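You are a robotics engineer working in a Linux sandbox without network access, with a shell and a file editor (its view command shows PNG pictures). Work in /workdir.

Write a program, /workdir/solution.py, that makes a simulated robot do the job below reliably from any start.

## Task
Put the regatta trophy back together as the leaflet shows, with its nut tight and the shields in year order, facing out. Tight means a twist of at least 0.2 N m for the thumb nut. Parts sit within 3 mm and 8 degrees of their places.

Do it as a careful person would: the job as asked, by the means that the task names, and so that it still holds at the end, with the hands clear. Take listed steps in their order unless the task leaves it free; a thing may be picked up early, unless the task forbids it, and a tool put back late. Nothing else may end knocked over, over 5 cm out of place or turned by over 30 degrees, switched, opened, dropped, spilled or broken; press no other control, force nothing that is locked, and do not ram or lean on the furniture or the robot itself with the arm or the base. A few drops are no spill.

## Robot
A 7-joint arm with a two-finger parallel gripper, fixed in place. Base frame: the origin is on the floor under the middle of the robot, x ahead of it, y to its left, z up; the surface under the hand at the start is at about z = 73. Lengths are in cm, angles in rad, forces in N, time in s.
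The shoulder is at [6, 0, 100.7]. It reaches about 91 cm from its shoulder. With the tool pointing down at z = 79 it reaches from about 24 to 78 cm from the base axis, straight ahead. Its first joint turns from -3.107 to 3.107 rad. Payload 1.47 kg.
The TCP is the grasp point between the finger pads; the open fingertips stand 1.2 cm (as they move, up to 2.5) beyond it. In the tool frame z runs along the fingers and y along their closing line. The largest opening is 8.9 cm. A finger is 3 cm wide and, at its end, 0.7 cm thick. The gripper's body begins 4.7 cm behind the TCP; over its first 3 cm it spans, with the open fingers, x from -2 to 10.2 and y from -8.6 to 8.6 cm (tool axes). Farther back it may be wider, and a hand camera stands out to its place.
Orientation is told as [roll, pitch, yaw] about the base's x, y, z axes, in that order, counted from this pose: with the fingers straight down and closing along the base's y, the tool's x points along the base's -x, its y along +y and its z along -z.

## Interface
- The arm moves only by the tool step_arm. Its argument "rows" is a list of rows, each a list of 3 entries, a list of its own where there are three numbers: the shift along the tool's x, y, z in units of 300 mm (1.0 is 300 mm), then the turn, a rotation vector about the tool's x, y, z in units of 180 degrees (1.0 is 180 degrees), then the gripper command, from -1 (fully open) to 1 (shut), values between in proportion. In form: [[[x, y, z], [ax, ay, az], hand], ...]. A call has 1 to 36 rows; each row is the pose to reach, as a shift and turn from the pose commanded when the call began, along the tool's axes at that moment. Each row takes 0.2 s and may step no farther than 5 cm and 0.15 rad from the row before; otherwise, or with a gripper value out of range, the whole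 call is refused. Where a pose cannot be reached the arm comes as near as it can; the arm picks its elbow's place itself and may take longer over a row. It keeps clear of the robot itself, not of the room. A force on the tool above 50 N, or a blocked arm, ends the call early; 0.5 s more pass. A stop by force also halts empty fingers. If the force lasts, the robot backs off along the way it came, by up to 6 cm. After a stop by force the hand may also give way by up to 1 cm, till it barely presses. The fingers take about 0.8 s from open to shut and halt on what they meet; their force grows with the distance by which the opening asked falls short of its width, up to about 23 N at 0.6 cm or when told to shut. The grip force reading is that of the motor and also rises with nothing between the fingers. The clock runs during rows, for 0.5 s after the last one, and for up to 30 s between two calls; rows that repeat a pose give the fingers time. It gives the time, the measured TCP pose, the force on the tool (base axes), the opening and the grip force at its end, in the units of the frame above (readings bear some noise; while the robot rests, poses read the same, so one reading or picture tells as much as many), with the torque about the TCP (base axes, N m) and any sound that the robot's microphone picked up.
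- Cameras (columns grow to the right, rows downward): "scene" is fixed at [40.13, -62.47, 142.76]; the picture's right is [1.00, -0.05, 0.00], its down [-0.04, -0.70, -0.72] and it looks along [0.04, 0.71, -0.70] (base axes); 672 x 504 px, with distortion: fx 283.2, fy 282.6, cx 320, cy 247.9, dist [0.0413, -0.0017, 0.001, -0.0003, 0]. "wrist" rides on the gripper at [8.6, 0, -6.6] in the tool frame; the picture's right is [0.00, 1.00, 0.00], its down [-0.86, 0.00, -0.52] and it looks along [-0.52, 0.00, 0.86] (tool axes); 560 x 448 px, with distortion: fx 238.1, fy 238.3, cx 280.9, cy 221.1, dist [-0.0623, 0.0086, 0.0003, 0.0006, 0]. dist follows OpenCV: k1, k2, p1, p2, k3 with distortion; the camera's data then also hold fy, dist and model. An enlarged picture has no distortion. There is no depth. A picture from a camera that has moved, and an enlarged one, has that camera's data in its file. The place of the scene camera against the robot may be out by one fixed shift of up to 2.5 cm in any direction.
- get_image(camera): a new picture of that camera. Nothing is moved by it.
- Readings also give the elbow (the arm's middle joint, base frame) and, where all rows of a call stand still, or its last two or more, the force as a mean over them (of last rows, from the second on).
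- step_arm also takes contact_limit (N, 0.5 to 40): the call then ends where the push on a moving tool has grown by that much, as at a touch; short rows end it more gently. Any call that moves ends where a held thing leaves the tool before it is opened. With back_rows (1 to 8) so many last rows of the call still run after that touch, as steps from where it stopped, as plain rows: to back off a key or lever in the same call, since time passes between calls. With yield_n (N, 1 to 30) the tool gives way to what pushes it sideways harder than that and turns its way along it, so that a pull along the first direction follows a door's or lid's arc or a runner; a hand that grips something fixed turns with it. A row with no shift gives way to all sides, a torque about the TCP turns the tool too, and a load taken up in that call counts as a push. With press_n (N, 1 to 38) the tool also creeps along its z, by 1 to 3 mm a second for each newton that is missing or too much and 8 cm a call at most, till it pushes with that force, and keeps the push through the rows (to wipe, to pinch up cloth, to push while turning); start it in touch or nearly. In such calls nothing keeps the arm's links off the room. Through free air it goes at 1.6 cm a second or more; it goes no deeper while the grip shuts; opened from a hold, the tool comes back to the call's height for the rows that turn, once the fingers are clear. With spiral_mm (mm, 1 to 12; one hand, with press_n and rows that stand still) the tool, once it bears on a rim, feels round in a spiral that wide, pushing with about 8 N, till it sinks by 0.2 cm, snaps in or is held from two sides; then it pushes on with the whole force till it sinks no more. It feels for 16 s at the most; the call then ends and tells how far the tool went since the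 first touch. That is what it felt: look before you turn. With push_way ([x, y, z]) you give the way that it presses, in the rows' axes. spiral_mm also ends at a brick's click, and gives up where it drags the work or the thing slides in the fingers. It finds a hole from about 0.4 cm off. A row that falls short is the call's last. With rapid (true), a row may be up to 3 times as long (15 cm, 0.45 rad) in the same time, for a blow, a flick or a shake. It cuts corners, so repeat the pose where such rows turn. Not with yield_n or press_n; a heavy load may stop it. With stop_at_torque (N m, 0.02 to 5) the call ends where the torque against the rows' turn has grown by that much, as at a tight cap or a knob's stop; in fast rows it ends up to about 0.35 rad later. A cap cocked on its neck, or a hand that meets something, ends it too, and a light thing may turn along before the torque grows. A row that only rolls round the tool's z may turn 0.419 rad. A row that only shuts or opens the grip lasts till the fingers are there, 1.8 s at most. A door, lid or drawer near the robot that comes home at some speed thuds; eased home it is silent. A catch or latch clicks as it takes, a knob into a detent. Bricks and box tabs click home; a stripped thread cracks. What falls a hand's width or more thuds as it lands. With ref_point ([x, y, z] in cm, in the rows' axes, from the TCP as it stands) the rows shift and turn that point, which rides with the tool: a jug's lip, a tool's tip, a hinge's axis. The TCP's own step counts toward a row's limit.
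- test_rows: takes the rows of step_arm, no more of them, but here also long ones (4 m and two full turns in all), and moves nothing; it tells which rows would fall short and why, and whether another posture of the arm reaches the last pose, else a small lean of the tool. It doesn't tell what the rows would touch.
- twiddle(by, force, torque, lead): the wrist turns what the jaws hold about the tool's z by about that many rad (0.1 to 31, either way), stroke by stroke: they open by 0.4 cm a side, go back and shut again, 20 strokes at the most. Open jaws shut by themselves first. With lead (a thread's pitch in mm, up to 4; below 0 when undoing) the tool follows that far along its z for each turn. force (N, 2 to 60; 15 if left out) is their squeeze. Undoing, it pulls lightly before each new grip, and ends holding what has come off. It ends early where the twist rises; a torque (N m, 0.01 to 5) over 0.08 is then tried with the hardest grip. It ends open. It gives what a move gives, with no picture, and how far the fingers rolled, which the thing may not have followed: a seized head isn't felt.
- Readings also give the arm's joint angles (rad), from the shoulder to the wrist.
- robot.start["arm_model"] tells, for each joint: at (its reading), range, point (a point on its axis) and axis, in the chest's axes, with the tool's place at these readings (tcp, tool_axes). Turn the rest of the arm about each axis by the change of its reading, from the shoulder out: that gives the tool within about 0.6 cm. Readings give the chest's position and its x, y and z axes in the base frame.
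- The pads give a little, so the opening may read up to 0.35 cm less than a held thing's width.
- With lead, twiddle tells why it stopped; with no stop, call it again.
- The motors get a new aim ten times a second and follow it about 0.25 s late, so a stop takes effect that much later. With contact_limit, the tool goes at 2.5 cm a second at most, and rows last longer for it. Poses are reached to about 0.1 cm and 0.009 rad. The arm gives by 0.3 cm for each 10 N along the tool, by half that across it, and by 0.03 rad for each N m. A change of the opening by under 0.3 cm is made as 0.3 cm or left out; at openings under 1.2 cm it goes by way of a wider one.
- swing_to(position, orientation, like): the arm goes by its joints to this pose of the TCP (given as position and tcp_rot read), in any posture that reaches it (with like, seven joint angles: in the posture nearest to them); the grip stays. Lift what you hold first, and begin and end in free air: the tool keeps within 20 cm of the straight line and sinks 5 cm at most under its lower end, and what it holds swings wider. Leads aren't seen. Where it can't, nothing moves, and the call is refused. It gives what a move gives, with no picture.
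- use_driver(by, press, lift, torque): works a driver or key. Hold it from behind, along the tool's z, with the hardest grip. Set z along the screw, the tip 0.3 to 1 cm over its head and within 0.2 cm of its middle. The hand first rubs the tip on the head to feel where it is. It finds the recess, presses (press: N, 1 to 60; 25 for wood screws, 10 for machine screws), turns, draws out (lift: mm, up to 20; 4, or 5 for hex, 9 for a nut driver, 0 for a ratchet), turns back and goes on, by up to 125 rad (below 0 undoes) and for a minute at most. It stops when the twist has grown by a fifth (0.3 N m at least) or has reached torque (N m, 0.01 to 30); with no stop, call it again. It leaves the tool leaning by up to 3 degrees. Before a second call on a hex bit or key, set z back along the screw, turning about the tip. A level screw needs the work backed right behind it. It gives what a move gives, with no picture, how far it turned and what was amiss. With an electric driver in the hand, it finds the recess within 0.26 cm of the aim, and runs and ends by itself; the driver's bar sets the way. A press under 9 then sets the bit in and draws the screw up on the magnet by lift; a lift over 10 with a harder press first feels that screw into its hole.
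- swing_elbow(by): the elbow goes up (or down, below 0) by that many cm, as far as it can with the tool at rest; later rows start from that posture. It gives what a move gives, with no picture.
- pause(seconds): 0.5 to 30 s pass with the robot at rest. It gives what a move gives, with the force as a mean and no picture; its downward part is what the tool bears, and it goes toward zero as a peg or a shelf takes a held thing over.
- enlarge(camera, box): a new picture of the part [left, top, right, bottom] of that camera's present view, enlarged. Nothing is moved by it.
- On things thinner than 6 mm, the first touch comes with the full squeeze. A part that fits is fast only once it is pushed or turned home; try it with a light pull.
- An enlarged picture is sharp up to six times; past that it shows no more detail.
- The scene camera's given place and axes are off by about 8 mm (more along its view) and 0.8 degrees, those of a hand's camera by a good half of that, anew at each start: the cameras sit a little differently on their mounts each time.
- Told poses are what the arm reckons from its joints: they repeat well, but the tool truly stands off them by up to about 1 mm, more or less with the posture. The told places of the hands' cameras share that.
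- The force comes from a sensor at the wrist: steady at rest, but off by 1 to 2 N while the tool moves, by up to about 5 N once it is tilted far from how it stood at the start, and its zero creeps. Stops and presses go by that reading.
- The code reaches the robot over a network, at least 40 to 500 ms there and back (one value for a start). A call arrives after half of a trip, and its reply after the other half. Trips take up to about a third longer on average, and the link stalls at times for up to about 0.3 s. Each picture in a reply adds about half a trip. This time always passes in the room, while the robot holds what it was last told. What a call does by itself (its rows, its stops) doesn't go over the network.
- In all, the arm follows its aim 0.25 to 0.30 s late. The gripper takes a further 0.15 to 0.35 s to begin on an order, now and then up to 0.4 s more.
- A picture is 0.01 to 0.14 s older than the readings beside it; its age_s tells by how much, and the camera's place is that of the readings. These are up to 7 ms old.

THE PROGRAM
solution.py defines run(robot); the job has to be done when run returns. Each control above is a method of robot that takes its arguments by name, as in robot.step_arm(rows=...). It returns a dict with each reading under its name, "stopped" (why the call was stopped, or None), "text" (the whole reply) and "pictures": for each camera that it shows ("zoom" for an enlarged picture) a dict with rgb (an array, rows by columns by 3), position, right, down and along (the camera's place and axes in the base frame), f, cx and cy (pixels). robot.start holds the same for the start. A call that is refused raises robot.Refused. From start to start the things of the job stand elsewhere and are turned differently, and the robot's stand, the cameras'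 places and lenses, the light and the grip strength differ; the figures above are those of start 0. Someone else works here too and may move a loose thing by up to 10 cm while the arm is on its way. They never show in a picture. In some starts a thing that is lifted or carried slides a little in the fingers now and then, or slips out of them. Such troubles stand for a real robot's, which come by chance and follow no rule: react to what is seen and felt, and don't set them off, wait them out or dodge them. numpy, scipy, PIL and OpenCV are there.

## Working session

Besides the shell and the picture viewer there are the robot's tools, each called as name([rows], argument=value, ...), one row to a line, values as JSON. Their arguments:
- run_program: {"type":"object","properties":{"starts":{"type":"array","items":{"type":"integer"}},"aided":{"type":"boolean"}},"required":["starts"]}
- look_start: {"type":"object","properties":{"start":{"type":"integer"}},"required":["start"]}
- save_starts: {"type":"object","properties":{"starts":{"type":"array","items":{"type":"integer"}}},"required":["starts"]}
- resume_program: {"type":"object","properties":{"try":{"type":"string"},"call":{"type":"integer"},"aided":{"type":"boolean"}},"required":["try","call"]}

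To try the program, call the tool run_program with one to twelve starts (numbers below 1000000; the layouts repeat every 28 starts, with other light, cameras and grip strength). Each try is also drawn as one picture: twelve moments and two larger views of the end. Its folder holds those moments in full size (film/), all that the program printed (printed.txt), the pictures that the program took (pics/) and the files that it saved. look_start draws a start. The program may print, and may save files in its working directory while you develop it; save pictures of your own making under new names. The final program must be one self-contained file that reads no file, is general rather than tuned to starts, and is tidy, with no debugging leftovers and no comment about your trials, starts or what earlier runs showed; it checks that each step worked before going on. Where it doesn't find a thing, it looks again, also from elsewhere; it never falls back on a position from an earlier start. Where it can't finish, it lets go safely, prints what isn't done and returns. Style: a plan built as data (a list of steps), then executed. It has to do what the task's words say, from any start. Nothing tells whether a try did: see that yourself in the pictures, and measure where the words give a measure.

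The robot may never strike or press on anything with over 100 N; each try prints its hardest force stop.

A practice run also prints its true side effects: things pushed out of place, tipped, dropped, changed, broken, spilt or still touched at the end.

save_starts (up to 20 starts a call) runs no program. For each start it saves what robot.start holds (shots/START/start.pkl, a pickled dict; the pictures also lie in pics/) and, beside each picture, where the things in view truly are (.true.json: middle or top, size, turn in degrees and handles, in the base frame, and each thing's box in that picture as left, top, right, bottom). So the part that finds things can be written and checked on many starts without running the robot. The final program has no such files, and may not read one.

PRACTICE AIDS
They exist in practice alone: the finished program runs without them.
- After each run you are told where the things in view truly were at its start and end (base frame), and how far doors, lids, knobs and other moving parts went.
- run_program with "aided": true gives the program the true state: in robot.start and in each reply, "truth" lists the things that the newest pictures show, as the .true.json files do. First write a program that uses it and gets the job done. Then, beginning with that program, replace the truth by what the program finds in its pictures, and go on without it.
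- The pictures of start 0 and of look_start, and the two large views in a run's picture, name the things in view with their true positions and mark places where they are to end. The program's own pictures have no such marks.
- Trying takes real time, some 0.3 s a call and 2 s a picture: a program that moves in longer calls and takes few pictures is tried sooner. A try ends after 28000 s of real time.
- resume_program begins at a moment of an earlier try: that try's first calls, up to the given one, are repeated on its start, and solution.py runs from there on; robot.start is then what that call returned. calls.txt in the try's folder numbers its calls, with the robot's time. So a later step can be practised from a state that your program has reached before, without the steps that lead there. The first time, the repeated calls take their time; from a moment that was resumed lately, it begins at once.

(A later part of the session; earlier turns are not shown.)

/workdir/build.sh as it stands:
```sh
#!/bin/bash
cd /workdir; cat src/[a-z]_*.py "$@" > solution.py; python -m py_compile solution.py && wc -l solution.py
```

```bash
cd /workdir; cat src/f_motion.py; cat dev_log.py
```

```text
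# ---------------------------------------------------------------- moving

Stance = namedtuple("Stance", "tool rise angles cost")  # the angles are those with the tool raised by `rise`


def opening(width):
    """How wide the jaws open for a part of this width."""
    return min(width + (1.4 if width < THIN else 1.0), 8.9)


def awkwardness(T):
    """How far a tool pose is from pointing straight down, in the ways that matter."""
    if T[2, 2] > -0.45 or abs(T[2, 1]) > 0.37:
        return np.inf
    return float(np.arccos(min(-T[2, 2], 1.0)) + 0.1 * (T[2, 0] < -0.1))


class Arm:
    """Moves the hand among the things whose places are known."""

    def __init__(self, robot):
        self.robot, self.linkage = robot, Linkage(robot.start)
        self.hand, self.bias, self.jaws = Frame(), np.eye(4), -1.0
        self.things = []
        self.bounds = [Thing("pillar", PILLAR, pose(self.linkage.shoulder))]
        self.refused, self.leeway = [], 0.0
        self.load, self.load_width = None, 0.0
        self.note(robot.start)

    def note(self, reading):
        T = pose(reading["position"])
        T[:3, :3] = Rotation.from_euler("xyz", reading["tcp_rot"]).as_matrix()
        self.told = T @ DOWNWARD
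        self.hand.put(self.told @ self.bias)
        self.reading, self.angles = reading, np.array(reading["joint angles"])
        self.width = round(max(reading["width"], 0.0), 1)

    def align(self, T):
        """Takes the hand to be at this pose, where the arm reckons a slightly different one."""
        self.bias = inverse(self.told) @ T
        self.hand.put(T)

    def call(self, control, **arguments):
        """Works one of the robot's controls.  Gives the reason if it was stopped."""
        try:
            self.note(getattr(self.robot, control)(**arguments))
        except self.robot.Refused as refusal:
            raise Refusal(f"refused: {refusal}") from None
        stopped = self.reading["stopped"]
        if self.load and ("left the tool" in (stopped or "") or self.reading["width"] < self.load_width / 2):
            part, self.load = self.load, None
            part.put(part.pose)
            raise Missing(part, "has slipped out of the fingers")
        return stopped

    def move(self, T, step=3.0, **options):
        """Goes straight to a pose.  Gives the reason if it is stopped on the way."""
        while True:
            D = inverse(self.hand.pose) @ T
            shift, turn = D[:3, 3], turn_of(D)
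            count = int(max(np.linalg.norm(shift) / step, np.linalg.norm(turn) / 0.1)) + 1
            parts = [min(k / count, 1.0) for k in range(1, count + 2)][:36]
            rows = [[list(part * shift / 30), list(part * turn / np.pi), self.jaws] for part in parts]
            stopped = self.call("step_arm", rows=rows, **options)
            if stopped or parts[-1] == 1.0 or gap_between(self.hand.pose, T)[0] > np.linalg.norm(shift) - 0.5:
                return stopped

    def reach(self, T, step=3.0, **options):
        """Goes straight to a pose, through what should be free air."""
        stopped = self.move(T, step, **options)
        if not stopped and gap_between(self.hand.pose, T)[0] > 0.3:
            stopped = self.move(T, step, **options)
        if stopped or gap_between(self.hand.pose, T)[0] > 0.6:
            raise Trouble(f"the hand did not get there: {stopped}")

    def rise(self, height, step=3.0):
        self.move(raised(self.hand.pose, height), step)

    def set_jaws(self, width):
        self.jaws = float(np.clip(1 - (width - 0.07) / 4.44, -1, 1))
        self.call("step_arm", rows=[[[0, 0, 0], [0, 0, 0], self.jaws]] * 3)

    def cargo(self):
        """The held thing and its pose in the tool's frame; or None."""
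        return self.load and (self.load, inverse(self.hand.pose) @ self.load.pose)

    def clearance(self, T, width, cargo=None, angles=None, skip=None, most=3.0):
        """The least gap between the room's things and the arm with its tool at T.

        Round a part that is skipped, the hand may feel its way into the clutter's room by the leeway.
        """
        leeway = self.leeway if skip else 0.0
        bodies = [(GRIPPER, T, 0.5), (fingers(round(width, 1)), T, 0.0)]
        if cargo:
            skip = cargo[0]
            bodies.append((skip.shape, T @ cargo[1], 0.0))
        standing = [(thing.shape, thing.pose, leeway * (thing.kind is CLUTTER))
                    for thing in self.bounds + self.things if thing is not skip and thing is not self.load]
        for shape, A, spare in bodies:
            most = min(most, underside(shape, A) - TABLE - spare + 0.3)
            for other, B, give in standing:
                most = distance_between(shape, A, other, B, most + spare - give) - spare + give
        if angles is not None:
            elbow, wrist = self.linkage.forward(angles)[1][[3, 5]]
            links = np.vstack([np.linspace(elbow, wrist, 10), np.linspace(wrist, apply(T, -24.7 * UP), 3)])
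            most = min(most, links[:, 2].min() - TABLE - 7.0)
            for other, B, _ in standing[1:]:
                most = other.distance(apply(inverse(B), links), most + 7.0) - 7.0
        return most

    def posture(self, T, rise, width, skip=None):
        """The best stance in which the arm gets to T and to `rise` above it; or None."""
        options = []
        for swivel in (0.0, 0.4, -0.4, 0.8, -0.8, 1.15, -1.15):
            low = self.linkage.solve(T, swivel)
            high = None if low is None else self.linkage.solve(raised(T, rise), swivel, low)
            ease = min(self.linkage.ease(low), self.linkage.ease(high))
            if ease > 0.1 and abs(high[6] - low[6]) < 1 and high[5] * low[5] > 0 \
                    and all(np.abs(high - other).max() > 0.15 for other in self.refused) \
                    and self.clearance(T, width, None, low, skip, 1.0) > 0.1:
                cost = 3 * max(0.3 - ease, 0) + 0.5 * abs(swivel) + 0.02 * abs(high[6]) + 0.3 * (high[5] < 0)
                options.append(Stance(T, rise, high, cost))
            if options and ease > 0.3:
                break
        return min(options, key=lambda option: option.cost, default=None)

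    def stance(self, T, width, cargo, least=0.2):
        """How the hand can come straight down on T, and go up again, with and without a part; or None."""
        part, hold = cargo
        if awkwardness(T) == np.inf:
            return None
        gap = self.clearance(T, width, skip=part, most=1.0)
        if gap < least or all(self.linkage.solve(T, swivel) is None for swivel in (0.0, 0.8)):
            return None
        over = apply(T @ hold, part.shape.vertices)[:, 2].max() - underside(fingers(round(width, 1)), T)
        hovers = []
        for rise in np.arange(1.5, 25, 1.5):
            gap = min(gap, self.clearance(raised(T, rise), width, skip=part, most=1.0))
            if gap < least:
                break
            room = self.clearance(raised(T, rise), width, cargo, most=2.0) if rise > max(over + 1.5, 4.0) else 0
            if room > 0.6:
                hovers.append((rise, awkwardness(T) + 2 * max(0.45 - gap, 0) + 0.5 * (room < 1.3)))
            if room > 1.3:
                break
        for rise, cost in reversed(hovers):
            found = self.posture(T, rise, width, part)
            if found:
                return found._replace(cost=found.cost + cost)
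        return None

    def cheapest(self, options, width, cargo, least):
        """Of options (cost, tool pose, label), the cheapest with a stance: its cost, stance and label."""
        best = np.inf, None, None
        for cost, T, label in sorted(options, key=lambda option: option[0] + awkwardness(option[1])):
            if cost + awkwardness(T) >= best[0] - 0.03:
                break
            stance = self.stance(T, width, cargo, least)
            if stance and cost + stance.cost < best[0]:
                best = cost + stance.cost, stance, label
        return best

    def retreat(self):
        """Goes straight up till the hand and its load are clear of all that is known."""
        if self.jaws == 1 and not self.load:
            self.set_jaws(opening(self.load_width))
        for height in np.arange(0, 22, 2.0):
            if self.clearance(raised(self.hand.pose, height), self.width, self.cargo()) > 1.5:
                break
        self.rise(height + 1.0, 1.0)

    def aloft(self, angles, height, nearer):
        """A posture with hand and load that high, over the given one or about that much nearer the robot; or None."""
        T = self.linkage.forward(angles)[0]
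        bodies = [(GRIPPER, T), (fingers(self.width), T)]
        if self.load:
            bodies.append((self.load.shape, T @ self.cargo()[1]))
        lowest = min(underside(*body) for body in bodies)
        if lowest >= TABLE + height:
            return angles
        inward = np.r_[unit(self.linkage.shoulder[:2] - T[:2, 3]), 0]
        for pull in (0, 4, -4, 8, -8, 12, 18):
            above = pose((nearer + pull) * inward) @ raised(T, TABLE + height - lowest)
            found = self.linkage.solve(above, angles[2], angles)
            if found is not None:
                found[6] = np.clip(angles[6] + wrap(found[6] - angles[6]), -2.9, 2.9)
            if self.linkage.ease(found) > 0.1:
                return found
        return None

    def route(self, goal):
        """Postures that lead to the goal with room to spare on the way; a load is kept low."""
        def room(angles):
            return self.clearance(self.linkage.forward(angles)[0], self.width, self.cargo(), angles)

        def legs(postures, length):
            for a, b in zip(postures, postures[1:]):
                count = int(np.ceil((np.abs(b - a) * (1, 1, 1, 1, 0.5, 0.5, 0.25)).max() / length))
                yield from np.linspace(a, b, count + 1)[1:]

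        needed = 0.8 * min(room(self.angles), room(goal)) - 0.1
        nearby = gap_between(self.hand.pose, self.linkage.forward(goal)[0])[0] < 8
        heights = (0,) * nearby + (7, 11) * bool(self.load) + (17, 22, 27, 32, 37)
        for nearer, height in product((0, 3, 7), heights):
            postures = [self.angles, self.aloft(self.angles, height, nearer), self.aloft(goal, height, nearer), goal]
            if all(angles is not None for angles in postures) \
                    and all(room(angles) >= needed for angles in legs(postures, 0.03)):
                return list(legs(postures, 0.7))
        raise Trouble("no free way for the arm")

    def swing(self, angles, T):
        """Goes to a posture, with the tool at T; in short, wary moves where the robot will not swing."""
        turn = Rotation.from_matrix((T @ DOWNWARD)[:3, :3]).as_euler("xyz")
        try:
            stopped = self.call("swing_to", position=list(T[:3, 3]), orientation=list(turn), like=list(angles))
        except Refusal:
            for between in np.linspace(self.angles, angles, 6)[1:-1]:
                self.reach(self.linkage.forward(between)[0], contact_limit=12)
            stopped = self.move(T, contact_limit=12)
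        if stopped:
            raise Trouble(stopped)

    def travel(self, stance):
        """Goes through free air to the raised pose of a stance."""
        goal = raised(stance.tool, stance.rise)
        try:
            for angles in self.route(stance.angles)[:-1]:
                self.swing(angles, self.linkage.forward(angles)[0])
            self.swing(stance.angles, goal)
            self.reach(goal)
        except Missing:
            raise
        except Trouble:
            self.refused.append(stance.angles)
            raise



# ---- development hooks
import pickle, time, traceback
DEV = {"n": 0, "truth": {}, "calls": 0}
np.set_printoptions(precision=3, suppress=True, linewidth=170)
def draw(v, things, gamma=0.75):
    im = ((v.rgb[..., ::-1] / 255.) ** gamma * 255).astype(np.uint8).copy()
    for t in things:
        pts, w, px, n = v.outline(t)
        if not len(px): continue
        r = max(1.2, 0.05 / v.pixel_size(pts.mean(0)))
        off, cl = v.edges_near(px, n, r)
        for p, o, c in zip(px, off, cl):
            cv2.circle(im, (int(round(p[0] * 16)), int(round(p[1] * 16))), 10, (0, 255, 0) if abs(o) < r and c > 0.4 else (255, 0, 255), -1, cv2.LINE_AA, 4)
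    return im
def state():
    job = DEV["job"]
    return dict(call=DEV["calls"], mount=job.eye.mount.local, hand=job.arm.hand.pose, width=job.arm.width, hold=(job.hold.home, job.hold.local),
                on_tool=job.eye.on_tool, grip=job.grip and tuple(job.grip), known=[t.name for t in job.arm.things], angles=job.arm.angles, load_width=job.arm.load_width, tight=job.tight,
                things={t.name: (t.home, t.local, getattr(t.parent, "name", None if t.parent is None else "hold")) for t in job.things.values()})
def log(word, views, things, extra=""):
    DEV["n"] += 1
    name = f"{DEV['n']:03d}_{word}_{things[0].name.split()[0]}"
    t = things[0]; ims = []
    for v in views:
        im = draw(v, things); cv2.putText(im, name, (4, 14), 0, 0.5, (0, 255, 255), 1); ims.append(cv2.resize(im, (560, 448)))
    if ims: cv2.imwrite(name + ".jpg", np.hstack(ims[:3]))
    offs = [np.array(x["centre"]) - t.middle for v in views[-1:] for x in v.truth or [] if t.name.split()[-1] in x["name"] or t.name in x["name"]]
    if offs: extra += f" true-off {min(offs, key=np.linalg.norm).round(1)}"
    if offs and word == "rank": extra += " " + str([(x["centre"][2], x["tilt"]) for x in views[-1].truth if x["name"].split()[-1] in (t.name.split()[-1], "sail") and x["tilt"] > 8])
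    print(" ", name, "c", DEV["calls"], [round(support(views, [x]), 2) for x in things[:1] + things[:1][0].chain[1:][-1:] if isinstance(x, Thing)], extra)
    pickle.dump(dict(state(), views=[(v.pic, v.told_hand, v.width, v.truth) for v in views]), open(name + ".pkl", "wb"))
def delta(f):
    D = inverse(f.home) @ f.local; return f"{D[:3,3].round(2)} {np.degrees(turn_of(D)).round(1)}"
class Spy:
    def __init__(s, r): s.r = r; s.start = r.start; s.Refused = r.Refused; s.take(r.start)
    def take(s, rep):
        cur = {}
        for t in rep.get("truth") or []: cur.setdefault(t["name"], []).append(t)
        for n, ts in cur.items():
            old = DEV["truth"].get(n); held = DEV.get("job") and DEV["job"].arm.load
            if old and n != "year shield" and np.linalg.norm(np.subtract(old[0]["centre"], ts[0]["centre"])) > 0.45 and not (held and (held.name.split()[-1] in n or held.name in n)):
                print("   MOVED", n, old[0]["centre"], ts[0]["centre"], old[0]["yaw"], ts[0]["yaw"], ts[0]["tilt"], "call", DEV["calls"])
        DEV["truth"].update(cur); DEV["last_truth"] = rep.get("truth")
        if rep.get("pictures"): DEV["pic"] = list(rep["pictures"].values())[0]
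    def __getattr__(s, name):
        def call(**kw):
            try: rep = getattr(s.r, name)(**kw)
            except s.Refused as e: print("   REFUSED", name, str(e)[:150]); raise
            finally: DEV["calls"] += 1
            s.take(rep)
            if rep["stopped"] or name == "twiddle" or "press_n" in kw or "heard" in rep["text"]:
                print("   ", name, "c", DEV["calls"], rep["position"], rep["ft_force"], "w", rep["width"], "spiral" * ("press_n" in kw), (rep["stopped"] or "")[:70], [l for l in rep["text"].split("\n") if l.startswith("heard")] or "")
            return rep
        return call
def wrap_method(cls, name, after=None, before=None):
    f = getattr(cls, name)
    def g(self, *a, **k):
        if before: before(self, *a, **k)
        try: out = f(self, *a, **k)
        except (Trouble, Defeat) as e:
            if after: after(self, e, *a, **k)
            raise
        if after: after(self, out, *a, **k)
        return out
    setattr(cls, name, g)
def on_look(eye, v, *a, **k):
    if isinstance(v, View): DEV["view"] = v; v.pic, v.told_hand, v.width, v.truth = DEV["pic"], eye.arm.hand.pose, eye.arm.width, DEV["last_truth"]
wrap_method(Eye, "look", on_look)
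wrap_method(Scout, "confirm", lambda s, out, views, thing, *a, **k: log("MISS" if out else "conf", views, [thing] + [t for t in s.group(thing.chain[-1]) if t is not thing], delta(thing) if thing.parent else ""))
wrap_method(Job, "refit_load", lambda j, out, *a, **k: log("held", [DEV["view"]], [j.arm.load], delta(j.hold) + f" w{j.arm.reading['width']}" + (f" home {j.hold.home[:3,3].round(2)} {np.degrees(turn_of(j.hold.home)).round(1)}" if gap_between(j.hold.home, np.eye(4))[0] > 0.25 or gap_between(j.hold.home, np.eye(4))[1] > 0.04 else "")))
def on_rank(s, out, views, thing, places):
    keep = thing.home, thing.local, thing.parent; thing.put(*out[0][1:])
    vs = sorted(views, key=lambda v: -v.outline(thing)[1].sum())
    log("rank", vs, s.group(thing), str([(round(m, 2), *Frame(T, p).pose[:3, 3].round(1).tolist(), round(T[2, 2], 1), p and p.name) for m, T, p in out[:3]]).replace("np.float64", ""))
    thing.home, thing.local, thing.parent = keep
wrap_method(Scout, "rank", on_rank)
wrap_method(Scout, "single_out", lambda s, out, thing, *a: print("  single_out", thing.name, out, thing.middle.round(1), thing.pose[2, :3].round(2), "merit", DEV.get("merit"), "cpu", round(time.process_time())))
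wrap_method(Scout, "merit", lambda s, out, *a: DEV.update(merit=round(float(out), 2)))
wrap_method(Scout, "calibrate", lambda s, out: print("  calibrated", out, delta(s.eye.mount), "c", DEV["calls"]))
def before_read(s, views, shields):
    for sh in shields: print("   face", sh.local[:3, 3].round(1), [f and (round(float(f[0]), 2), int(f[1]), f[2].round(2).tolist()) for f in (v.face(sh) for v in views)])
plain_read = Scout.read_shields
Scout.read_shields = lambda s, views, shields: (before_read(s, views, shields), plain_read(views, shields))[1]
wrap_method(Eye, "centre", lambda e, out: print("   centre", e.on_tool[:3, 3].round(2), "bias", e.arm.bias[:3, 3].round(2)))
wrap_method(Job, "sound", lambda j, out, *a: print("   sounded", j.hold.local[:3, 3].round(2)))
wrap_method(Job, "drag", lambda j, out, part: print("  drag", part.name, out))
def lean(T): return round(float(np.degrees(np.arccos(min(1, -T[2, 2])))) * (1 if T[2, 0] > -0.01 else -1))
wrap_method(Job, "choose_grip", lambda j, out, step: isinstance(out, tuple) and out[0] and print("  grip w", out[0].width, "lean", lean(out[1].tool), "cost", round(out[1].cost, 2), "rise", out[1].rise, out[1].angles.round(1)))
wrap_method(Job, "choose_spot", lambda j, out, step, skip: isinstance(out, tuple) and print("  spot", out[0].base and out[0].base.name, out[0].seat[:3, 3].round(1), round(out[0].seat[2, 2], 1), "short", out[0].short, "lean", lean(out[1].tool), "cost", round(out[1].cost, 2), "rise", out[1].rise, out[1].angles.round(1)))
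wrap_method(Job, "insert", lambda j, out, spot: j.arm.load and print("   inserted", j.offset(spot).round(2), j.arm.reading["ft_force"]))
wrap_method(Job, "mount", before=lambda j, step: j.done(step) or print(step.part, "c", DEV["calls"], "t", j.arm.reading["clock"], "cpu", round(time.process_time())))
wrap_method(Job, "__init__", lambda j, out, robot: DEV.update(job=j))
clean_run = run
def front_view(job):
    plinth = job.things["plinth"]
    if plinth in job.arm.things and any(job.eye.visit(apply(plinth.pose, (0, -4.5, 5)), d, yaw_of(plinth.pose) + 1.57, (-0.2, -0.4, 0)) for d in (26, 32, 38)):
        v = job.eye.look(np.vstack([s.corners for s in job.scout.shields]), 2.0); job.scout.confirm([v], plinth); before_read(job.scout, [v], job.scout.shields)
        cv2.imwrite("front.png", v.rgb[..., ::-1])
def run(robot):
    try:
        clean_run(Spy(robot))
        if "front" in DEVOPT: front_view(DEV["job"])
    except Exception: traceback.print_exc(file=__import__("sys").stdout)
    print("END c", DEV["calls"], "t", DEV["job"].arm.reading["clock"], "cpu", round(time.process_time())); print(" " * 3000)
DEVOPT = {"front"}
```

```bash
cd /workdir; cat src/g_sight.py
```

```text
# ---------------------------------------------------------------- seeing

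# Slacks: how far a pose is likely to be off, along and about its three axes.
STILL = (0.1, 0.1, 0.04, 0.002, 0.002, 0.006)  # a thing on the table that has not stirred
STANDING = (0.6, 0.6, 0.04, 0.002, 0.002, 0.06)  # one that may have
FALLEN = (0.6, 0.6, 0.2, 0.06, 0.06, 0.1)  # a part that has come down on its edge, or against something
SPOTTED = (1.0, 1.0, 0.04, 0.002, 0.002, 0.1)  # a thing on level ground, after a quick look
LEANING = (1.0, 1.0, 0.15, 0.15, 0.15, 0.15)  # a part that is not at rest on it
SEATED = (0.06, 0.06, 0.03, 0.04, 0.03, 0.03)  # a part in its seat
EDGE_ON = (0.06, 0.06, 0.03, 0.04, 0.002, 0.03)  # the same, where the camera cannot see it tip
LET_GO = (0.1, 0.1, 0.3, 0.06, 0.05, 0.04)  # a part that has just been let go in its seat
ASIDE = (0.1, 0.3, 0.1, 0.002, 0.002, 0.002)  # the fingers, as the camera sees them
WOBBLE = (0.04, 0.04, 0.04, 0.001, 0.001, 0.001)  # a told camera pose
MOUNTING = (0.8, 0.8, 0.8, 0.01, 0.01, 0.01)  # the camera on its bracket
ROUGH = (1.2, 0.9, 0.6, 0.4, 0.3, 0.2)  # how far edges are sought, round by round
COARSE = (0.6, 0.4, 0.25, 0.15, 0.08, 0.05, 0.05)
FINE = (0.15, 0.08, 0.05, 0.05)
SEEN, SURE = 0.52, 0.65  # the least support for a thing that is expected, and for one that is not
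SWEEPS = (55, 1), (42, -1), (57, -1), (48, 1)  # the radius of a sweep, and the side that the camera is on
SIDELONG = (0, -0.4), (0, -0.2), (np.pi, 0.9), (0.5, -0.4), (-0.5, -0.4), (np.pi, 0.7), (0, 0)  # turns and leans
FROM_ABOVE = [(side * turn, lean, 0.45, -0.35) for turn, lean in ((1.57, 0.1), (0.6, 0.3), (2.6, -0.2))
              for side in (1, -1)]
ASLANT = [(turn, -0.35, -0.15) for turn in (1.9, -1.9, 0.0, 3.14, 1.0, -1.0)]
LETTERED = 0.08  # the least ripple of log brightness across a year
ALL_ROUND = upright(30, 10, TABLE), (65, 90)  # the middle and the span of all that the arm reaches


def about(slack, T):
    """A slack that is given along the room's axes, along those of a pose."""
    return np.sqrt(np.square(np.reshape(slack, (2, 3))) @ np.square(T[:3, :3])).ravel()


class Eye:
    """The camera on the hand."""

    def __init__(self, arm):
        self.arm, self.mount = arm, Frame()
        self.lens = View(arm.robot.start["pictures"]["wrist"], self.mount)
        self.on_tool = inverse(arm.hand.pose) @ self.lens.local

    def look(self, points=None, margin=0.0):
        """A new picture; enlarged to these points and a margin round them, if they are given."""
        arm = self.arm
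        if points is None:
            picture = arm.robot.get_image(camera="wrist")["pictures"]["wrist"]
        else:
            around = (points[:, None] + margin * np.vstack([np.eye(3), -np.eye(3)])).reshape(-1, 3)
            pixels = self.lens.project(around, arm.hand.pose @ self.on_tool @ self.mount.local)
            low, high = np.clip([pixels.min(0), pixels.max(0)], 0, self.lens.size)
            half = self.lens.size * max(((high - low) / self.lens.size).max(), 0.2) / 2
            middle = np.clip((low + high) / 2, half, self.lens.size - half)
            corners = [int(value) for value in np.r_[middle - half, middle + half]]
            picture = arm.robot.enlarge(camera="wrist", box=corners)["pictures"]["zoom"]
        view = View(picture, self.mount, things=arm.things)
        arm.align(view.local @ inverse(self.on_tool))
        view.hand = [(fingers(arm.width), arm.hand.pose)]
        return view

    def centre(self):
        """Finds where the middle between the empty fingers lies for the camera."""
        arm = self.arm
        pads = Thing("pads", Kind(Shape(fingers(arm.width).corners[:2], spacing=0.15)), parent=arm.hand)
        view = self.look(pads.corners, 1.0)
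        view.hand = view.things = ()
        fit([(view, pads)], {pads: ASIDE}, (0.3, 0.2, 0.15, 0.1) + FINE[1:])
        if view.support(pads) > 0.7:
            self.on_tool = pose((0, -pads.local[1, 3], 0)) @ self.on_tool
            arm.align(view.local @ inverse(self.on_tool))

    def go(self, T):
        """Takes the hand to a pose in free air, if the arm can get there."""
        arm = self.arm
        stance = arm.posture(T, 0.0, arm.width)
        if not stance or arm.clearance(T, arm.width, arm.cargo(), stance.angles) < 2.5:
            return False
        try:
            arm.travel(stance)
        except Missing:
            raise
        except Trouble:
            return False
        return True

    def visit(self, point, distance, yaw, leans):
        """Takes the camera to where it sees the point from this distance, clear of the fingers."""
        for lean in leans:
            T = tool_pose((0, 0, 0), yaw, lean)
            T[:3, 3] = point - apply(T @ self.on_tool, distance * unit(np.array([0.0, -0.25, 1.0])))
            if self.go(T):
                return True
        return False

    def look_round(self, point, distance, points, margin, aslant=False):
        """Pictures that show these points, with the camera on different sides: from above, or aslant."""
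        views, heading = [], self.arm.linkage.bearing(point)
        for turn, *leans in ASLANT if aslant else FROM_ABOVE:
            if len(views) < 2 + aslant and any(self.visit(point, distance + extra, heading + turn, leans)
                                               for extra in (0, 8)):
                view = self.look(points, margin)
                views += [view] * bool(view.shows(points).mean() > 0.1)
        return views

    def sweep(self, radius, side):
        """Pictures of all that lies before the robot, from high up."""
        arm, views = self.arm, []
        arm.rise(max(TABLE + 37 - arm.hand.pose[2, 3], 0))
        bearings = np.radians(np.arange(-50, 101, 25))
        if arm.linkage.bearing(arm.hand.pose[:3, 3]) > bearings.mean():
            bearings = bearings[::-1]
        for bearing in bearings:
            x, y = arm.linkage.shoulder[:2] + radius * np.array([np.cos(bearing), np.sin(bearing)])
            if self.go(tool_pose((x, y, TABLE + 40), bearing + side * 1.57, 0.3)):
                views.append(self.look())
        return views


class Scout:
    """Finds the things and keeps track of them."""

    def __init__(self, arm):
        self.arm, self.eye = arm, Eye(arm)
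        self.things = {name: Thing(name, kind) for name, kind in LOOSE.items()}
        self.shields = [Thing(name, SHIELD, slot, self.things["strip"]) for name, slot in zip(ENAMELS, STRIP_SLOTS)]
        rig = [Thing(name, kind, slot @ kind.sag, self.things["block"]) for name, (kind, slot) in RIG.items()]
        self.things.update({thing.name: thing for thing in self.shields + rig})
        self.calibrated, self.sweeps = False, cycle(SWEEPS[:1] + SWEEPS)

    def group(self, thing):
        """This thing and what stands on it."""
        return [other for other in self.things.values() if thing in other.chain]

    def worktop(self):
        """The middle and the span of the table."""
        return self.things["leaflet"].pose @ upright(-5, -15), (60, 36)

    def enter(self, thing, known=True):
        """Enters a thing, with what stands on it, among those that the arm minds; or strikes it out."""
        group = self.group(thing)
        self.arm.things[:] = [other for other in self.arm.things if other not in group] + (group if known else [])

    def refit(self, views, thing, reaches=COARSE, slack=None):
        """Fits a thing, and all that stands together with it, to the pictures."""
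        root = thing.chain[-1]
        group, tries = self.group(root), []
        start = [other.local for other in group]
        loose = STANDING if root.at_rest else FALLEN
        for freedom, rounds, favour in ((STILL, FINE, 0.03), (loose, reaches, 0.0)):
            for other, local in zip(group, start):
                other.local = local
            slacks = dict.fromkeys(group, SEATED) | {root: about(freedom, root.home)} | (slack or {})
            fit([(view, other) for view in views for other in group], slacks, rounds)
            tries.append((support(views, group) + support(views, [thing]) + 2 * favour,
                          [other.local for other in group]))
        for other, local in zip(group, highest(tries)[1]):
            other.local = local
        root.home = slid(root.home, root.local)
        if thing.parent and support(views, [thing]) < 0.75:
            self.retilt(views, thing, slacks[thing])

    @staticmethod
    def retilt(views, part, slack):
        """Fits a part in its seat anew from several tilts, as it may lean any way there."""
        tries = [(support(views, [part]) + 0.03, part.local)]
        for tilt in circle(0.035, 0, 6):
            part.local = part.home @ pose(turn=tilt)
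            fit([(view, part) for view in views], {part: slack}, FINE)
            tries.append((support(views, [part]), part.local))
        part.local = highest(tries)[1]

    def confirm(self, views, thing, reaches=COARSE, slack=None):
        """Refits a thing that has to be where it is believed to be, as has all that carries it."""
        root = thing.chain[-1]
        before = {other: (other.home, other.local) for other in self.group(root)}
        self.refit(views, thing, reaches, slack)
        for other in dict.fromkeys([root, thing]):
            if support(views, self.group(other)) < SEEN:
                for member, (home, local) in before.items():
                    member.home, member.local = home, local
                raise Missing(other)

    def merit(self, views, thing):
        """How well the pictures bear a thing out, by its edges and colour, and how well it could be there."""
        merit = support(views, self.group(thing))
        if thing.kind.round:
            top = circle(0.95, thing.shape.vertices[:, 2].max() + 0.03, 16)
            hues = [hue for hue in (view.hue(thing, top) for view in views) if hue is not None]
            stray = min((np.linalg.norm(hue - thing.hue) for hue in hues), default=0.0)
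            merit -= 0.5 * np.clip(stray - 0.35, 0, 0.6)
        if thing.parent:
            return merit + 0.05 - 0.5 * max(gap_between(thing.home, thing.local)[0] - 0.6, 0)
        points = apply(raised(thing.pose, 0.3), 0.7 * thing.shape.points[::4] + 0.3 * thing.shape.middle)
        gap = min((other.shape.distance(apply(inverse(other.pose), points), 1.0)
                   for other in self.arm.things if thing not in other.chain), default=1.0)
        return merit - 0.4 * (gap < -0.25)

    def places(self, views, thing, ground, span, rests, floor=None):
        """Where a thing may be lying within a level area, by a quick look."""
        found = []
        for rest in rests:
            thing.put(rest)
            spins = not (thing.kind.round and abs(rest[2, 2]) > 0.9)
            count = 3 if floor or len(rests) > 12 else 8
            found += [(T @ rest, None) for T in scan(views, self.group(thing), ground, span, spins, count, floor)]
        return found

    def rank(self, views, thing, places):
        """Fits a thing at each of these places.  Gives the merits and the fitted places, the best first."""
        mount, group, ranking = self.eye.mount, self.group(thing), []
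        mounting = mount.local
        self.enter(thing)
        for local, parent in places:
            thing.put(local, parent)
            near = [view for view in views if view.shows(thing.corners, thing).mean() > 0.1]
            slack = {thing: LET_GO if parent else about(SPOTTED if thing.at_rest else LEANING, local)}
            if not self.calibrated:
                mount.local, slack[mount] = mounting, MOUNTING
            fit([(view, other) for view in near for other in group], slack, ROUGH[2 * self.calibrated:])
            fitted = slid(local, thing.local) if thing.at_rest else thing.local
            ranking.append((self.merit(near, thing) - 0.1 * (len(near) < 2), fitted, parent, mount.local))
        ranking.sort(key=lambda entry: -entry[0])
        mount.local = ranking[0][3]
        return [entry[:3] for entry in ranking]

    def single_out(self, thing, ranking, least=SURE):
        """Looks closely at the likeliest places for a thing.  Tells whether it is at one of them."""
        places, radius = [place for merit, *place in ranking if merit > least - 0.25], thing.shape.radius
        for _ in range(3):
            if not places:
                break
            thing.put(*places[0])
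            point, points = thing.middle, thing.corners
            views = self.eye.look_round(point, 23 + radius, points, 4.0)
            if thing.kind.perches or not thing.standing:
                views += self.eye.look_round(point, 23 + radius, points, 4.0, aslant=True)
            gaps = [np.linalg.norm(apply(Frame(*place).pose, thing.shape.middle) - point) for place in places]
            thing.put(*self.rank(views, thing, [place for place, gap in zip(places, gaps) if gap < radius + 2])[0][1:])
            self.refit(views, thing, slack={thing: LET_GO} if thing.parent else None)
            if self.merit(views, thing) > least:
                if thing.kind is SHIELD and not thing.parent:
                    self.read_shields(views, [thing])
                return True
            places = [place for place, gap in zip(places, gaps) if gap >= radius + 2]
        return False

    def find(self, views, thing, ground, span):
        """Puts a thing at its likeliest place on the table.  Tells whether it is there."""
        places = self.places(views, thing, ground, span, [np.eye(4)])
        if thing.kind is PLINTH:  # it looks much the same from behind
            places += [(T @ HALF_TURN, None) for T, _ in places[:3]]
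        ranking = self.rank(views, thing, places)
        best, T, _ = ranking[0]
        rival = max((merit for merit, other, _ in ranking if max(gap_between(T, other)) > 1), default=0.0)
        thing.put(T)
        if self.calibrated:
            found = best > max(0.7, rival + 0.2) or self.single_out(thing, ranking, SURE - 0.05)
        else:
            found = best > max(SEEN, rival + 0.08)
        self.enter(thing, found)
        return found

    def searches(self, point, kind):
        """Ever wider searches round a point: the pictures, the ground that they cover, and the poses to look for."""
        area = upright(*point[:2], TABLE)
        views = self.eye.look_round(area[:3, 3], 40, apply(area, circle(19, 0)), 1.0)
        yield views, area, (22, 22), kind.rests
        if kind.grips:
            views += self.eye.look_round(area[:3, 3], 40, apply(area, circle(14, 0)), 1.0, aslant=True)
            yield views, area, (20, 20), kind.rests + kind.perches
            yield views, area, (16, 16), leanings(kind)
        for sweep in SWEEPS[:3]:
            yield self.eye.sweep(*sweep), *self.worktop(), kind.rests + kind.perches

    def seek(self, thing, hints=()):
        """Looks for a thing that is not where it was; hints are seats that it may have dropped into."""
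        was, point = (thing.local, thing.parent), thing.middle
        tall, hints = not thing.kind.grips, [*hints, was] if thing.parent else list(hints)
        self.enter(thing, tall)
        for count, (views, ground, span, rests) in enumerate(self.searches(point, thing.kind)):
            places = self.places(views, thing, ground, span, rests)
            for floor in map(self.things.get, ("plinth", "strip", "block", "hull") * (not tall and len(rests) < 12)):
                *half, top = np.abs(floor.shape.corners[0]).max(0)
                if floor is not thing and floor.standing:
                    places += self.places(views, thing, raised(floor.pose, top), half, rests, floor)
            if self.single_out(thing, self.rank(views, thing, places + hints), SURE + 0.02 * (1 - count)):
                return
            thing.put(*was)
            self.enter(thing, tall)
        raise Defeat(f"the {thing.name} is nowhere to be seen")

    def calibrate(self):
        """Finds how the camera sits on its bracket, from pictures of the plinth from all sides."""
        plinth, mount, views = self.things["plinth"], self.eye.mount, []
        heading = self.arm.linkage.bearing(plinth.middle)
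        for turn, lean in ((0.9, 0), (1.6, 0.5), (2.4, -0.1), (3.14, 0.6), (3.9, -0.1), (4.7, 0.5), (5.4, 0)):
            if self.eye.visit(apply(plinth.pose, (0, 0, 4)), 27, heading + turn, (lean, 0.2)):
                view, tries = self.eye.look(plinth.corners, 1.5), []
                for x, y, _ in [(0, 0, 0), *circle(1.3, 0, 8)]:
                    view.local = pose((x, y, 0)) @ view.home
                    fit([(view, plinth)], {view: (1, 1, 1, 0.02, 0.02, 0.02)}, ROUGH + (0.1,))
                    tries.append((view.support(plinth), view.local))
                best, view.local = highest(tries)
                if best > SEEN:
                    views.append(view)
                slack = {mount: MOUNTING, plinth: (3, 3, 0.03, 0.001, 0.001, 0.1)} | dict.fromkeys(views, WOBBLE)
                fit([(view, plinth) for view in views], slack, (0.1, 0.1, 0.05))
        if len(views) < 4 or max(gap_between(view.home, view.local)[0] for view in views) > 0.25:
            raise Trouble("the pictures of the plinth do not agree")
        plinth.put(slid(plinth.home, plinth.local))
        self.calibrated = True

    @staticmethod
    def read_shields(views, shields):
        """Turns each shield so that its year is on its -y side, and tells them apart by their enamels.

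        Gives the number of years that show.
        """
        faces = [[face for face in (view.face(shield) for view in views) if face] for shield in shields]
        if not all(faces):
            return 0
        places, misfits, years = [], [], 0
        for shield, (ripple, side, hue) in zip(shields, map(highest, faces)):
            front = ripple > LETTERED
            places.append((shield.home @ (HALF_TURN if front == (side > 0) else np.eye(4)), shield.parent))
            misfits.append([np.square(hue - other.hue).sum() if front else 0.01 * (other is not shield)
                            for other in shields])
            years += front
        for i, j in zip(*linear_sum_assignment(misfits)):
            shields[j].put(*places[i])
        return years

    def read_row(self, base):
        """Reads the shields that stand in a row on a base.  Tells whether enough of their years have shown."""
        views, row = [], np.vstack([shield.corners for shield in self.shields])
        for first, side in product((0, 2, 4), (1.57, -1.57)):
            if any(self.eye.visit(row.mean(0), distance, yaw_of(base.pose) + side + turn, [lean])
                   for (turn, lean), distance in product(SIDELONG[first:], (26, 33))):
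                views.append(self.eye.look(row, 2.5))
                self.confirm(views[-1:], base)
                for shield in self.shields:
                    if views[-1].face(shield) and views[-1].support(shield) < SEEN - 0.05:
                        raise Missing(shield)
                if self.read_shields(views, self.shields) >= len(self.shields) - 1:
                    return True
        return False

    def survey(self):
        """Looks for the things that are not yet known, in one sweep.  Tells whether all are known now."""
        arm, things = self.arm, self.things
        if not self.calibrated:
            del arm.things[:], arm.bounds[1:]
        views = self.eye.sweep(*next(self.sweeps))
        if not self.calibrated:
            for name in ("plinth", "leaflet", "block"):
                if not self.find(views, things[name], *ALL_ROUND):
                    raise Trouble(f"the {name} is not in sight")
            arm.bounds[1:] = [Thing("furniture", kind, parent=things["leaflet"]) for kind in (FURNITURE, CLUTTER)]
            self.calibrate()
            for name in ("leaflet", "block"):
                self.refit(views, things[name], ROUGH)
        return all([things[name] in arm.things or self.find(views, things[name], *self.worktop()) for name in LOOSE])
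```

```bash
cd /workdir; cat src/a_head.py src/d_parts.py
```

```text
"""Puts the regatta trophy back together, step by step as its leaflet shows.

Lengths are in cm, angles in rad, forces in N.  A pose is a 4 x 4 matrix.
"""
from collections import namedtuple
from contextlib import suppress
from functools import lru_cache
from itertools import cycle, islice, product

import cv2
import numpy as np
from scipy.optimize import linear_sum_assignment
from scipy.signal import detrend
from scipy.spatial import ConvexHull
from scipy.spatial.transform import Rotation

TABLE = 73.0
UP = np.array([0.0, 0.0, 1.0])


class Trouble(Exception):
    """Something did not go as planned."""


class Refusal(Trouble):
    """The robot would not do what it was told."""


class Defeat(Exception):
    """The job cannot be finished."""


class Missing(Trouble):
    """A thing is not where it was believed to be."""

    def __init__(self, thing, news="is not where it was"):
        super().__init__(f"the {thing.name} {news}")
        self.thing = thing


# ---------------------------------------------------------------- poses

def pose(position=(0, 0, 0), turn=(0, 0, 0)):
    """The pose with this position and this rotation vector."""
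    T = np.eye(4)
    T[:3, :3] = cv2.Rodrigues(np.array(turn, float))[0]
    T[:3, 3] = position
    return T


def upright(x=0.0, y=0.0, z=0.0, yaw=0.0):
    return pose((x, y, z), (0, 0, yaw))


def inverse(T):
    out = np.eye(4)
    out[:3, :3] = T[:3, :3].T
    out[:3, 3] = -T[:3, :3].T @ T[:3, 3]
    return out


def apply(T, points):
    return np.asarray(points, float) @ T[:3, :3].T + T[:3, 3]


def turn_of(T):
    return Rotation.from_matrix(T[:3, :3]).as_rotvec()


def yaw_of(T):
    return float(np.arctan2(-T[0, 1], T[1, 1]))


def raised(T, height):
    return pose((0, 0, height)) @ T


def slid(T, goal):
    """A pose, slid and turned on level ground to where another is."""
    out = upright(yaw=yaw_of(goal @ inverse(T))) @ T
    out[:2, 3] = goal[:2, 3]
    return out


def wrap(angle):
    return (angle + np.pi) % (2 * np.pi) - np.pi


def unit(v):
    return v / np.maximum(np.linalg.norm(v, axis=-1, keepdims=True), 1e-12)


def highest(entries):
    """Of some tuples, the one that begins with the greatest number."""
    return max(entries, key=lambda entry: entry[0])


def gap_between(A, B):
    """Distance and angle from one pose to another."""
    D = inverse(A) @ B
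    return float(np.linalg.norm(D[:3, 3])), float(np.linalg.norm(turn_of(D)))


DOWNWARD = pose(turn=(0, np.pi, 0))


def tool_pose(position, yaw, lean=0.0):
    """The tool pointing down; a lean above 0 lifts the side that bears the camera."""
    return upright(*position, yaw) @ pose(turn=(0, lean, 0)) @ DOWNWARD


class Frame:
    """A pose within a parent frame.  A fit moves `local` about the expected pose, `home`."""

    def __init__(self, local=np.eye(4), parent=None):
        self.put(local, parent)

    def put(self, local, parent=None):
        self.local, self.home, self.parent = local, local, parent

    @property
    def pose(self):
        return self.local if self.parent is None else self.parent.pose @ self.local

    @property
    def chain(self):
        return [self] + ([] if self.parent is None else self.parent.chain)


# ---------------------------------------------------------------- the hand

def fingertips(width):
    """How far the fingertips stand beyond the TCP at this opening."""
    return float(np.sqrt(5.5 ** 2 - (width / 2 - 0.9) ** 2) - 3.0)


@lru_cache(maxsize=None)
def fingers(width):
    """The fingers at this opening, and the palm."""
    inner, tip = width / 2, fingertips(width)
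    pad = plate([(-1.3, tip), (1.3, tip), (1.6, tip - 0.3), (1.6, tip - 3.9), (-1.6, tip - 3.9),
                 (-1.6, tip - 0.3)], 0.35) + (0, inner + 0.35, 0)
    back = box(0.85, (inner + 0.7, inner + 1.35), (tip - 4.0, tip - 1.0))
    link = np.vstack([box(1.3, (inner + 0.4, inner + 1.6), (tip - 4.9, tip - 3.9)),
                      box(1.3, (1.4, 2.8), (-6.5, -6.0))])
    knuckle = np.vstack([box(0.7, (inner + 0.9, inner + 1.6), (tip - 4.9, tip - 3.9)),
                         box(0.7, (inner + 1.6, min(inner + 5.2, 8.6)), (tip - 8.2, tip - 5.7))])
    return Shape([solid * (1, side, 1) for solid in (pad, back, link, knuckle) for side in (1, -1)]
                 + [box(2.1, 4.8, (-7.0, -4.7))], spacing=0.4)


GRIPPER = Shape([np.vstack([oblong(0, 0, 2.1, 4.8, -4.7), oblong(0, 0, 2.5, 5.1, -7.0),
                            oblong(0, 0, 3.7, 4.3, -15.5)]),
                 turned((4.0, -15.5), (4.8, -26.0), count=12),
                 box((-5.5, -3.2), 1.7, (-12.4, -8.1)),
                 box(1.0, 5.5, (-17.5, -15.5)),
                 plate([(7.2, -7.5), (9.6, -6.1), (11.3, -8.9), (8.9, -10.3)], 1.4),
                 plate([(3.3, -12.0), (3.9, -12.9), (8.6, -9.4), (8.0, -8.5)], 0.6)], spacing=0.6)

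# A grip is the tool's pose in a thing's frame and the width there.  Its slack tells how far the
# thing is likely to be off in the fingers, along and about the tool's three axes.
Grip = namedtuple("Grip", "tool width cost slack")
BY_FACES = (0.06, 0.02, 0.06, 0.005, 0.008, 0.008)
BY_SIDES = (0.08, 0.04, 0.08, 0.01, 0.015, 0.015)
BY_EDGES = (0.2, 0.2, 0.2, 0.04, 0.04, 0.04)
LEANS = np.radians((0, 15, 25, 35, 45, -15, -33))
OVER = np.radians((-35, 45, 55))  # leans of the grips that turn a thing over by a right angle
THIN = 1.2  # a part that is narrower than this between the fingers shows the camera only its edge


def pinch(x, y, low, width, yaw, lean, setback=0.0):
    """The tool's pose with the pads' middle over x, y and their lowest point at `low`.

    The setback moves the pads toward the side that the hand leans to.
    """
    height = low + 1.6 * np.cos(lean) + 1.6 * abs(np.sin(lean)) - 0.12 * abs(np.sin(2 * lean))
    pads = tool_pose((np.sign(lean) * setback, 0, height), 0, lean)
    return upright(x, y, 0, yaw) @ pads @ pose((0, 0, 1.6 - fingertips(width)))


def pinches(x, low, width, yaws=(0, np.pi), cost=0.0, leans=LEANS):
    return [Grip(pinch(x, 0, low, width, yaw, lean), width, cost, BY_FACES if width < THIN else BY_SIDES)
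            for yaw in yaws for lean in leans]


# ---------------------------------------------------------------- the things

# A sort of thing.  Its origin is where it bears on what carries it.  Its rests are the poses in
# which it can lie on level ground, and its perches those in which it can balance there.  A round
# one is the same however it is turned about its z.  The sag is how it tips under its own weight
# within the play of a slot.
Kind = namedtuple("Kind", "shape rests perches grips round sag", defaults=([np.eye(4)], [], [], False, np.eye(4)))


def leanings(kind):
    """Poses, some twenty degrees apart, in which a part may lean on something."""
    if kind.round:
        ups = [(np.sin(tilt), 0, np.cos(tilt)) for tilt in np.radians((20, 45, 65, 115, 135, 160))]
    else:
        ups = [(x, side * y, z) for tilt, count in ((0.3, 6), (0.75, 8), (1.2, 12))
               for x, z, y in circle(np.sin(tilt), np.cos(tilt), count) for side in (1, -1)]
    return [resting(kind.shape, up) for up in ups]


def ring(profile, hole, low):
    top, radius = profile[-1][1], max(radius for radius, _ in profile)
    shape = Shape([turned(*profile)], [(circle(hole, top, 24), UP), (circle(hole, 0, 24), -UP)], spacing=0.15)
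    rests = [np.eye(4), pose((-top / 2, 0, radius), (0, np.pi / 2, 0))]
    if len(profile) > 2:
        rests.append(pose((0, 0, top), (np.pi, 0, 0)))
    over = [Grip(inverse(rest) @ pinch(0, 0, 0.15, 2 * radius, 0, lean, max(2.4 - radius, 0)),
                 2 * radius, 0.8, BY_SIDES) for rest in rests[::2] for lean in OVER]
    return Kind(shape, rests, [], pinches(0, low, 2 * radius, [0]) + over, True)


def flat(shape, grips, heights, others, sag=0.0):
    """A part that stands in a slot, or lies on either side.

    Lying, it is taken across its edges: at one of the heights to be stood up, or at one of the
    others to be laid down elsewhere.
    """
    hull = ConvexHull(shape.vertices)
    sides = np.diff(shape.vertices[hull.simplices], axis=1)
    areas = np.linalg.norm(np.cross(sides[:, 0], sides[:, 1]), axis=1)
    holds = [(height, np.pi * (lean < 0), lean, 1.0 + 0.1 * (height != heights[0]))
             for height in heights for lean in OVER]
    holds += [(height, yaw, lean, 1.1 + 0.2 * (height != others[0]))
              for height in others for yaw in (0, np.pi) for lean in (0, 0.45, -0.45)]
    rests, grips = [], list(grips)
    for side in (1, -1):
        *normal, offset = hull.equations[np.argmax(areas * (side * hull.equations[:, 1] > 0.9))]
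        up = -np.array(normal)
        ahead = unit(UP - up[2] * up)
        rest = pose((0, 0, -offset))
        rest[:3, :3] = ahead, np.cross(up, ahead), up
        rests.append(rest)
        for height, yaw, lean, cost in holds:
            place = (*apply(rest, (0, 0, height))[:2], 0.06)
            setback = 1.45 * (abs(np.sin(lean)) - np.cos(lean))
            x, y, z = apply(inverse(pinch(*place, 0.0, yaw, lean, setback)) @ rest, shape.points).T
            between = y[(np.abs(x) < 1.5) & (z < fingertips(0.0))]
            width, middle = round(np.ptp(between), 1), (between.max() + between.min()) / 2
            tool = pinch(*place, width, yaw, lean, setback) @ pose((0, middle, 0))
            grips.append(Grip(inverse(rest) @ tool, width, cost, BY_EDGES))
    rim = ConvexHull(shape.vertices[:, ::2])
    perches = [resting(shape, (-x, 0, -z)) for (x, z, _), ends in zip(rim.equations, rim.points[rim.simplices])
               if np.linalg.norm(ends[0] - ends[1]) > 1.2]
    return Kind(shape, rests, perches, grips, sag=pose(turn=(0, sag, 0)))


def rod(start, end, radius):
    """A round bar between two points of the x-z plane."""
    (x, z), (far_x, far_z) = start, end
    lie = pose((x, 0, z), (0, np.arctan2(far_x - x, far_z - z), 0))
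    return apply(lie, turned((radius, 0), (radius, np.hypot(far_x - x, far_z - z)), count=20))


def tab(half_width, depth):
    return np.vstack([box(half_width, 0.2, (0.15 - depth, 0)), oblong(0, 0, half_width, 0.1, -depth)])


DECK = np.array([(x, side * y, 2.6) for side in (1, -1) for x, y in
                 ((-10.9, 0), (-8.8, 1.23), (-6.05, 2.12), (-2.5, 2.63), (1.55, 2.79), (5.5, 2.59), (9.25, 2.07))])
KEEL = DECK * (0.84, 0.675, 0) + (0.43, 0, 0)
SHEET = pose((0, -9.6, 0), (np.arctan2(26.5, 15.1), 0, 0))  # the leaflet's printed face

PLINTH = Kind(Shape([np.vstack([oblong(0, 0, 11.8, 6.3, 0), oblong(0, 0, 11.2, 5.7, 3.4)]),
                     np.vstack([box(0.39, 0.39, (3.4, 13.0)), oblong(0, 0, 0.29, 0.29, 13.25)]) + (0, 0.7, 0),
                     turned((0.3, 13.25), (0.3, 14.35), (0.2, 14.5), count=20) + (0, 0.7, 0)],
                    [(oblong(4.2 * i, -4.5, 1.24, 0.36, 3.4), UP) for i in range(-2, 3)], spacing=0.2))
STRIP = Kind(Shape([box(14.0, 2.5, (0, 2.0))]))
BLOCK = Kind(Shape([box(10.5, 4.5, (0, 4.4))]))
LEAFLET = Kind(Shape([apply(SHEET, box(21.0, (0, 30.5), (-0.1, 0)))],
                     [(apply(SHEET, oblong(12.6, 4.75, 6.5, 3.4, 0)), SHEET[:3, 2])], spacing=0.5))
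FURNITURE = Kind(Shape([box((-70, 130), (4.0, 30), (18.0, 23.5)),  # in the leaflet's frame: window sill,
                        box((12, 42), (5.5, 24), (23, 64)),  # the cup on it,
                        box((-130, 130), (21, 30), (0, 64))], spacing=2.0))  # wall
CLUTTER = Kind(Shape([box((-130, -44), (-18.5, 21), (0, 7.5)),  # likewise, all the room that till boxes may take,
                      box((-130, -54), (-11, 21), (0, 15)),  # their aerials,
                      box((-130, -58), (0, 21), (0, 45)),  # their notice,
                      box((56, 130), (-45, 21), (0, 17))], spacing=2.0))  # and bottles
TIER = ring([(2.9, 0), (2.9, 1.2), (2.6, 1.8)], 0.62, 0.1)
BELL = ring([(2.3, 0), (2.3, 0.9), (1.4, 1.6)], 0.62, 0.05)
COLUMN = ring([(1.3, 0), (1.3, 2.6)], 0.62, 1.1)
DISC = ring([(1.7, 0), (2.5, 0.4), (2.5, 1.2)], 0.62, 0.3)
NUT = ring([(0.8, 0), (1.35, 0.4), (1.35, 1.4)], 0.33, 0.35)
HULL = Kind(Shape([np.vstack([DECK, KEEL])],
                  [(oblong(x, 0, half_x, half_y, 2.6), UP) for x, half_x, half_y in
                   ((-6.0, 0.85, 0.26), (-2.9, 0.76, 0.26), (0, 0.48, 0.48), (7.6, 0.85, 0.26))], spacing=0.15),
            grips=pinches(0.6, 0.8, 5.5))
SHIELD = flat(Shape([plate([(-1.1, 0), (1.1, 0), (1.7, 1.0), (1.7, 3.2), (-1.7, 3.2), (-1.7, 1.0)], 0.19),
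                     tab(1.1, 1.2)], spacing=0.12),
              pinches(0, 0.5, 0.4) + pinches(0, 1.0, 0.4, cost=0.2), (2.6, 1.9), (2.1, 0.8, 3.2))
RUDDER = flat(Shape([box(1.05, 0.48, (0, 1.57)), rod((-1.05, 0.92), (-3.6, 1.19), 0.18), tab(0.8, 4.0)],
                    spacing=0.12),
              pinches(0, 0.3, 1.0) + pinches(0, 0.6, 1.0, cost=0.6), (1.19,), (1.19, -2.2))
MAINSAIL = flat(Shape([box(0.89, 0.38, (0, 0.38)), turned((0.29, 0.38), (0.29, 13.45), (0.1, 13.7), count=20),
                       rod((0.29, 2.2), (8.15, 2.2), 0.17), tab(0.7, 2.2),
                       plate([(0.29, 2.36), (7.86, 2.36), (5.05, 8.02), (0.84, 13.03), (0.29, 13.03)], 0.145)],
                      spacing=0.15),
                pinches(2.2, 7.3, 0.3, leans=LEANS[:1]) + pinches(2.8, 7.3, 0.3, leans=LEANS[1:]),
                (6.5, 2.3), (6.5, -1.7), sag=0.033)
JIB = flat(Shape([box(0.97, 0.38, (0, 0.38)), tab(0.8, 2.2),
                  plate([(-0.85, 0.38), (0.85, 0.38), (1.9, 1.3), (1.9, 10.05), (-4.0, 1.3)], 0.15)], spacing=0.15),
           pinches(-0.2, 3.8, 0.3) + pinches(0, 5.0, 0.3, cost=0.1) + pinches(0.4, 7.3, 0.3, cost=0.5),
           (1.45, 4.0), (1.45, -1.7))
PILLAR = Kind(Shape([turned((8.0, -30.0), (8.0, 10.0), count=12)], spacing=3.0))  # the arm's own, up to its shoulder

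# A hue is the log of red and of blue over green.
ENAMELS = {"red shield": (1.15, -0.45), "white shield": (0.18, -0.18), "blue shield": (0.0, 0.45),
           "yellow shield": (0.38, -1.9), "green shield": (-0.3, -0.85)}
HUES = ENAMELS | {"round tier": (0.1, -0.1), "bell foot": (0.1, -0.15), "column": (-0.15, 0.55),
                  "sea disc": (-1.1, -0.1), "thumb nut": (0.33, -0.95)}
STRIP_SLOTS = [upright(5.6 * i, 0, 2.0) for i in range(-2, 3)]
RIG = {"rudder": (RUDDER, upright(1.42, -3.05, 4.4)),  # what stands in the block, and in which slot
       "mainsail": (MAINSAIL, upright(-8.15, 2.9, 4.4)), "jib": (JIB, upright(7.95, 2.95, 4.4))}
LOOSE = {"plinth": PLINTH, "leaflet": LEAFLET, "block": BLOCK, "strip": STRIP, "hull": HULL, "sea disc": DISC,
         "round tier": TIER, "bell foot": BELL, "column": COLUMN, "thumb nut": NUT}
HALF_TURN = upright(yaw=np.pi)


class Thing(Frame):
    """One thing in the room, where it is believed to be."""

    def __init__(self, name, kind, local=np.eye(4), parent=None):
        super().__init__(local, parent)
        self.name, self.kind, self.shape, self.hue = name, kind, kind.shape, HUES.get(name)

    @property
    def corners(self):
        return apply(self.pose, self.shape.vertices)

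    @property
    def middle(self):
        return apply(self.pose, self.shape.middle)

    @property
    def standing(self):
        return self.pose[2, 2] > 0.9

    @property
    def at_rest(self):
        """Whether it is expected to lie by itself on level ground."""
        return self.parent is None and any(rest[2, :3] @ self.home[2, :3] > 0.9999 for rest in self.kind.rests)

    @property
    def held(self):
        return not isinstance(self.chain[-1], Thing)
```

```bash
cd /workdir; ./build.sh; awk 'length>120' solution.py | wc -l; mkdir -p old/src_run030; cp src/* old/src_run030/; df -h /workdir | tail -1
```

```text
1883 solution.py
0
/dev/vda        252G   18G   64G  22% /
```

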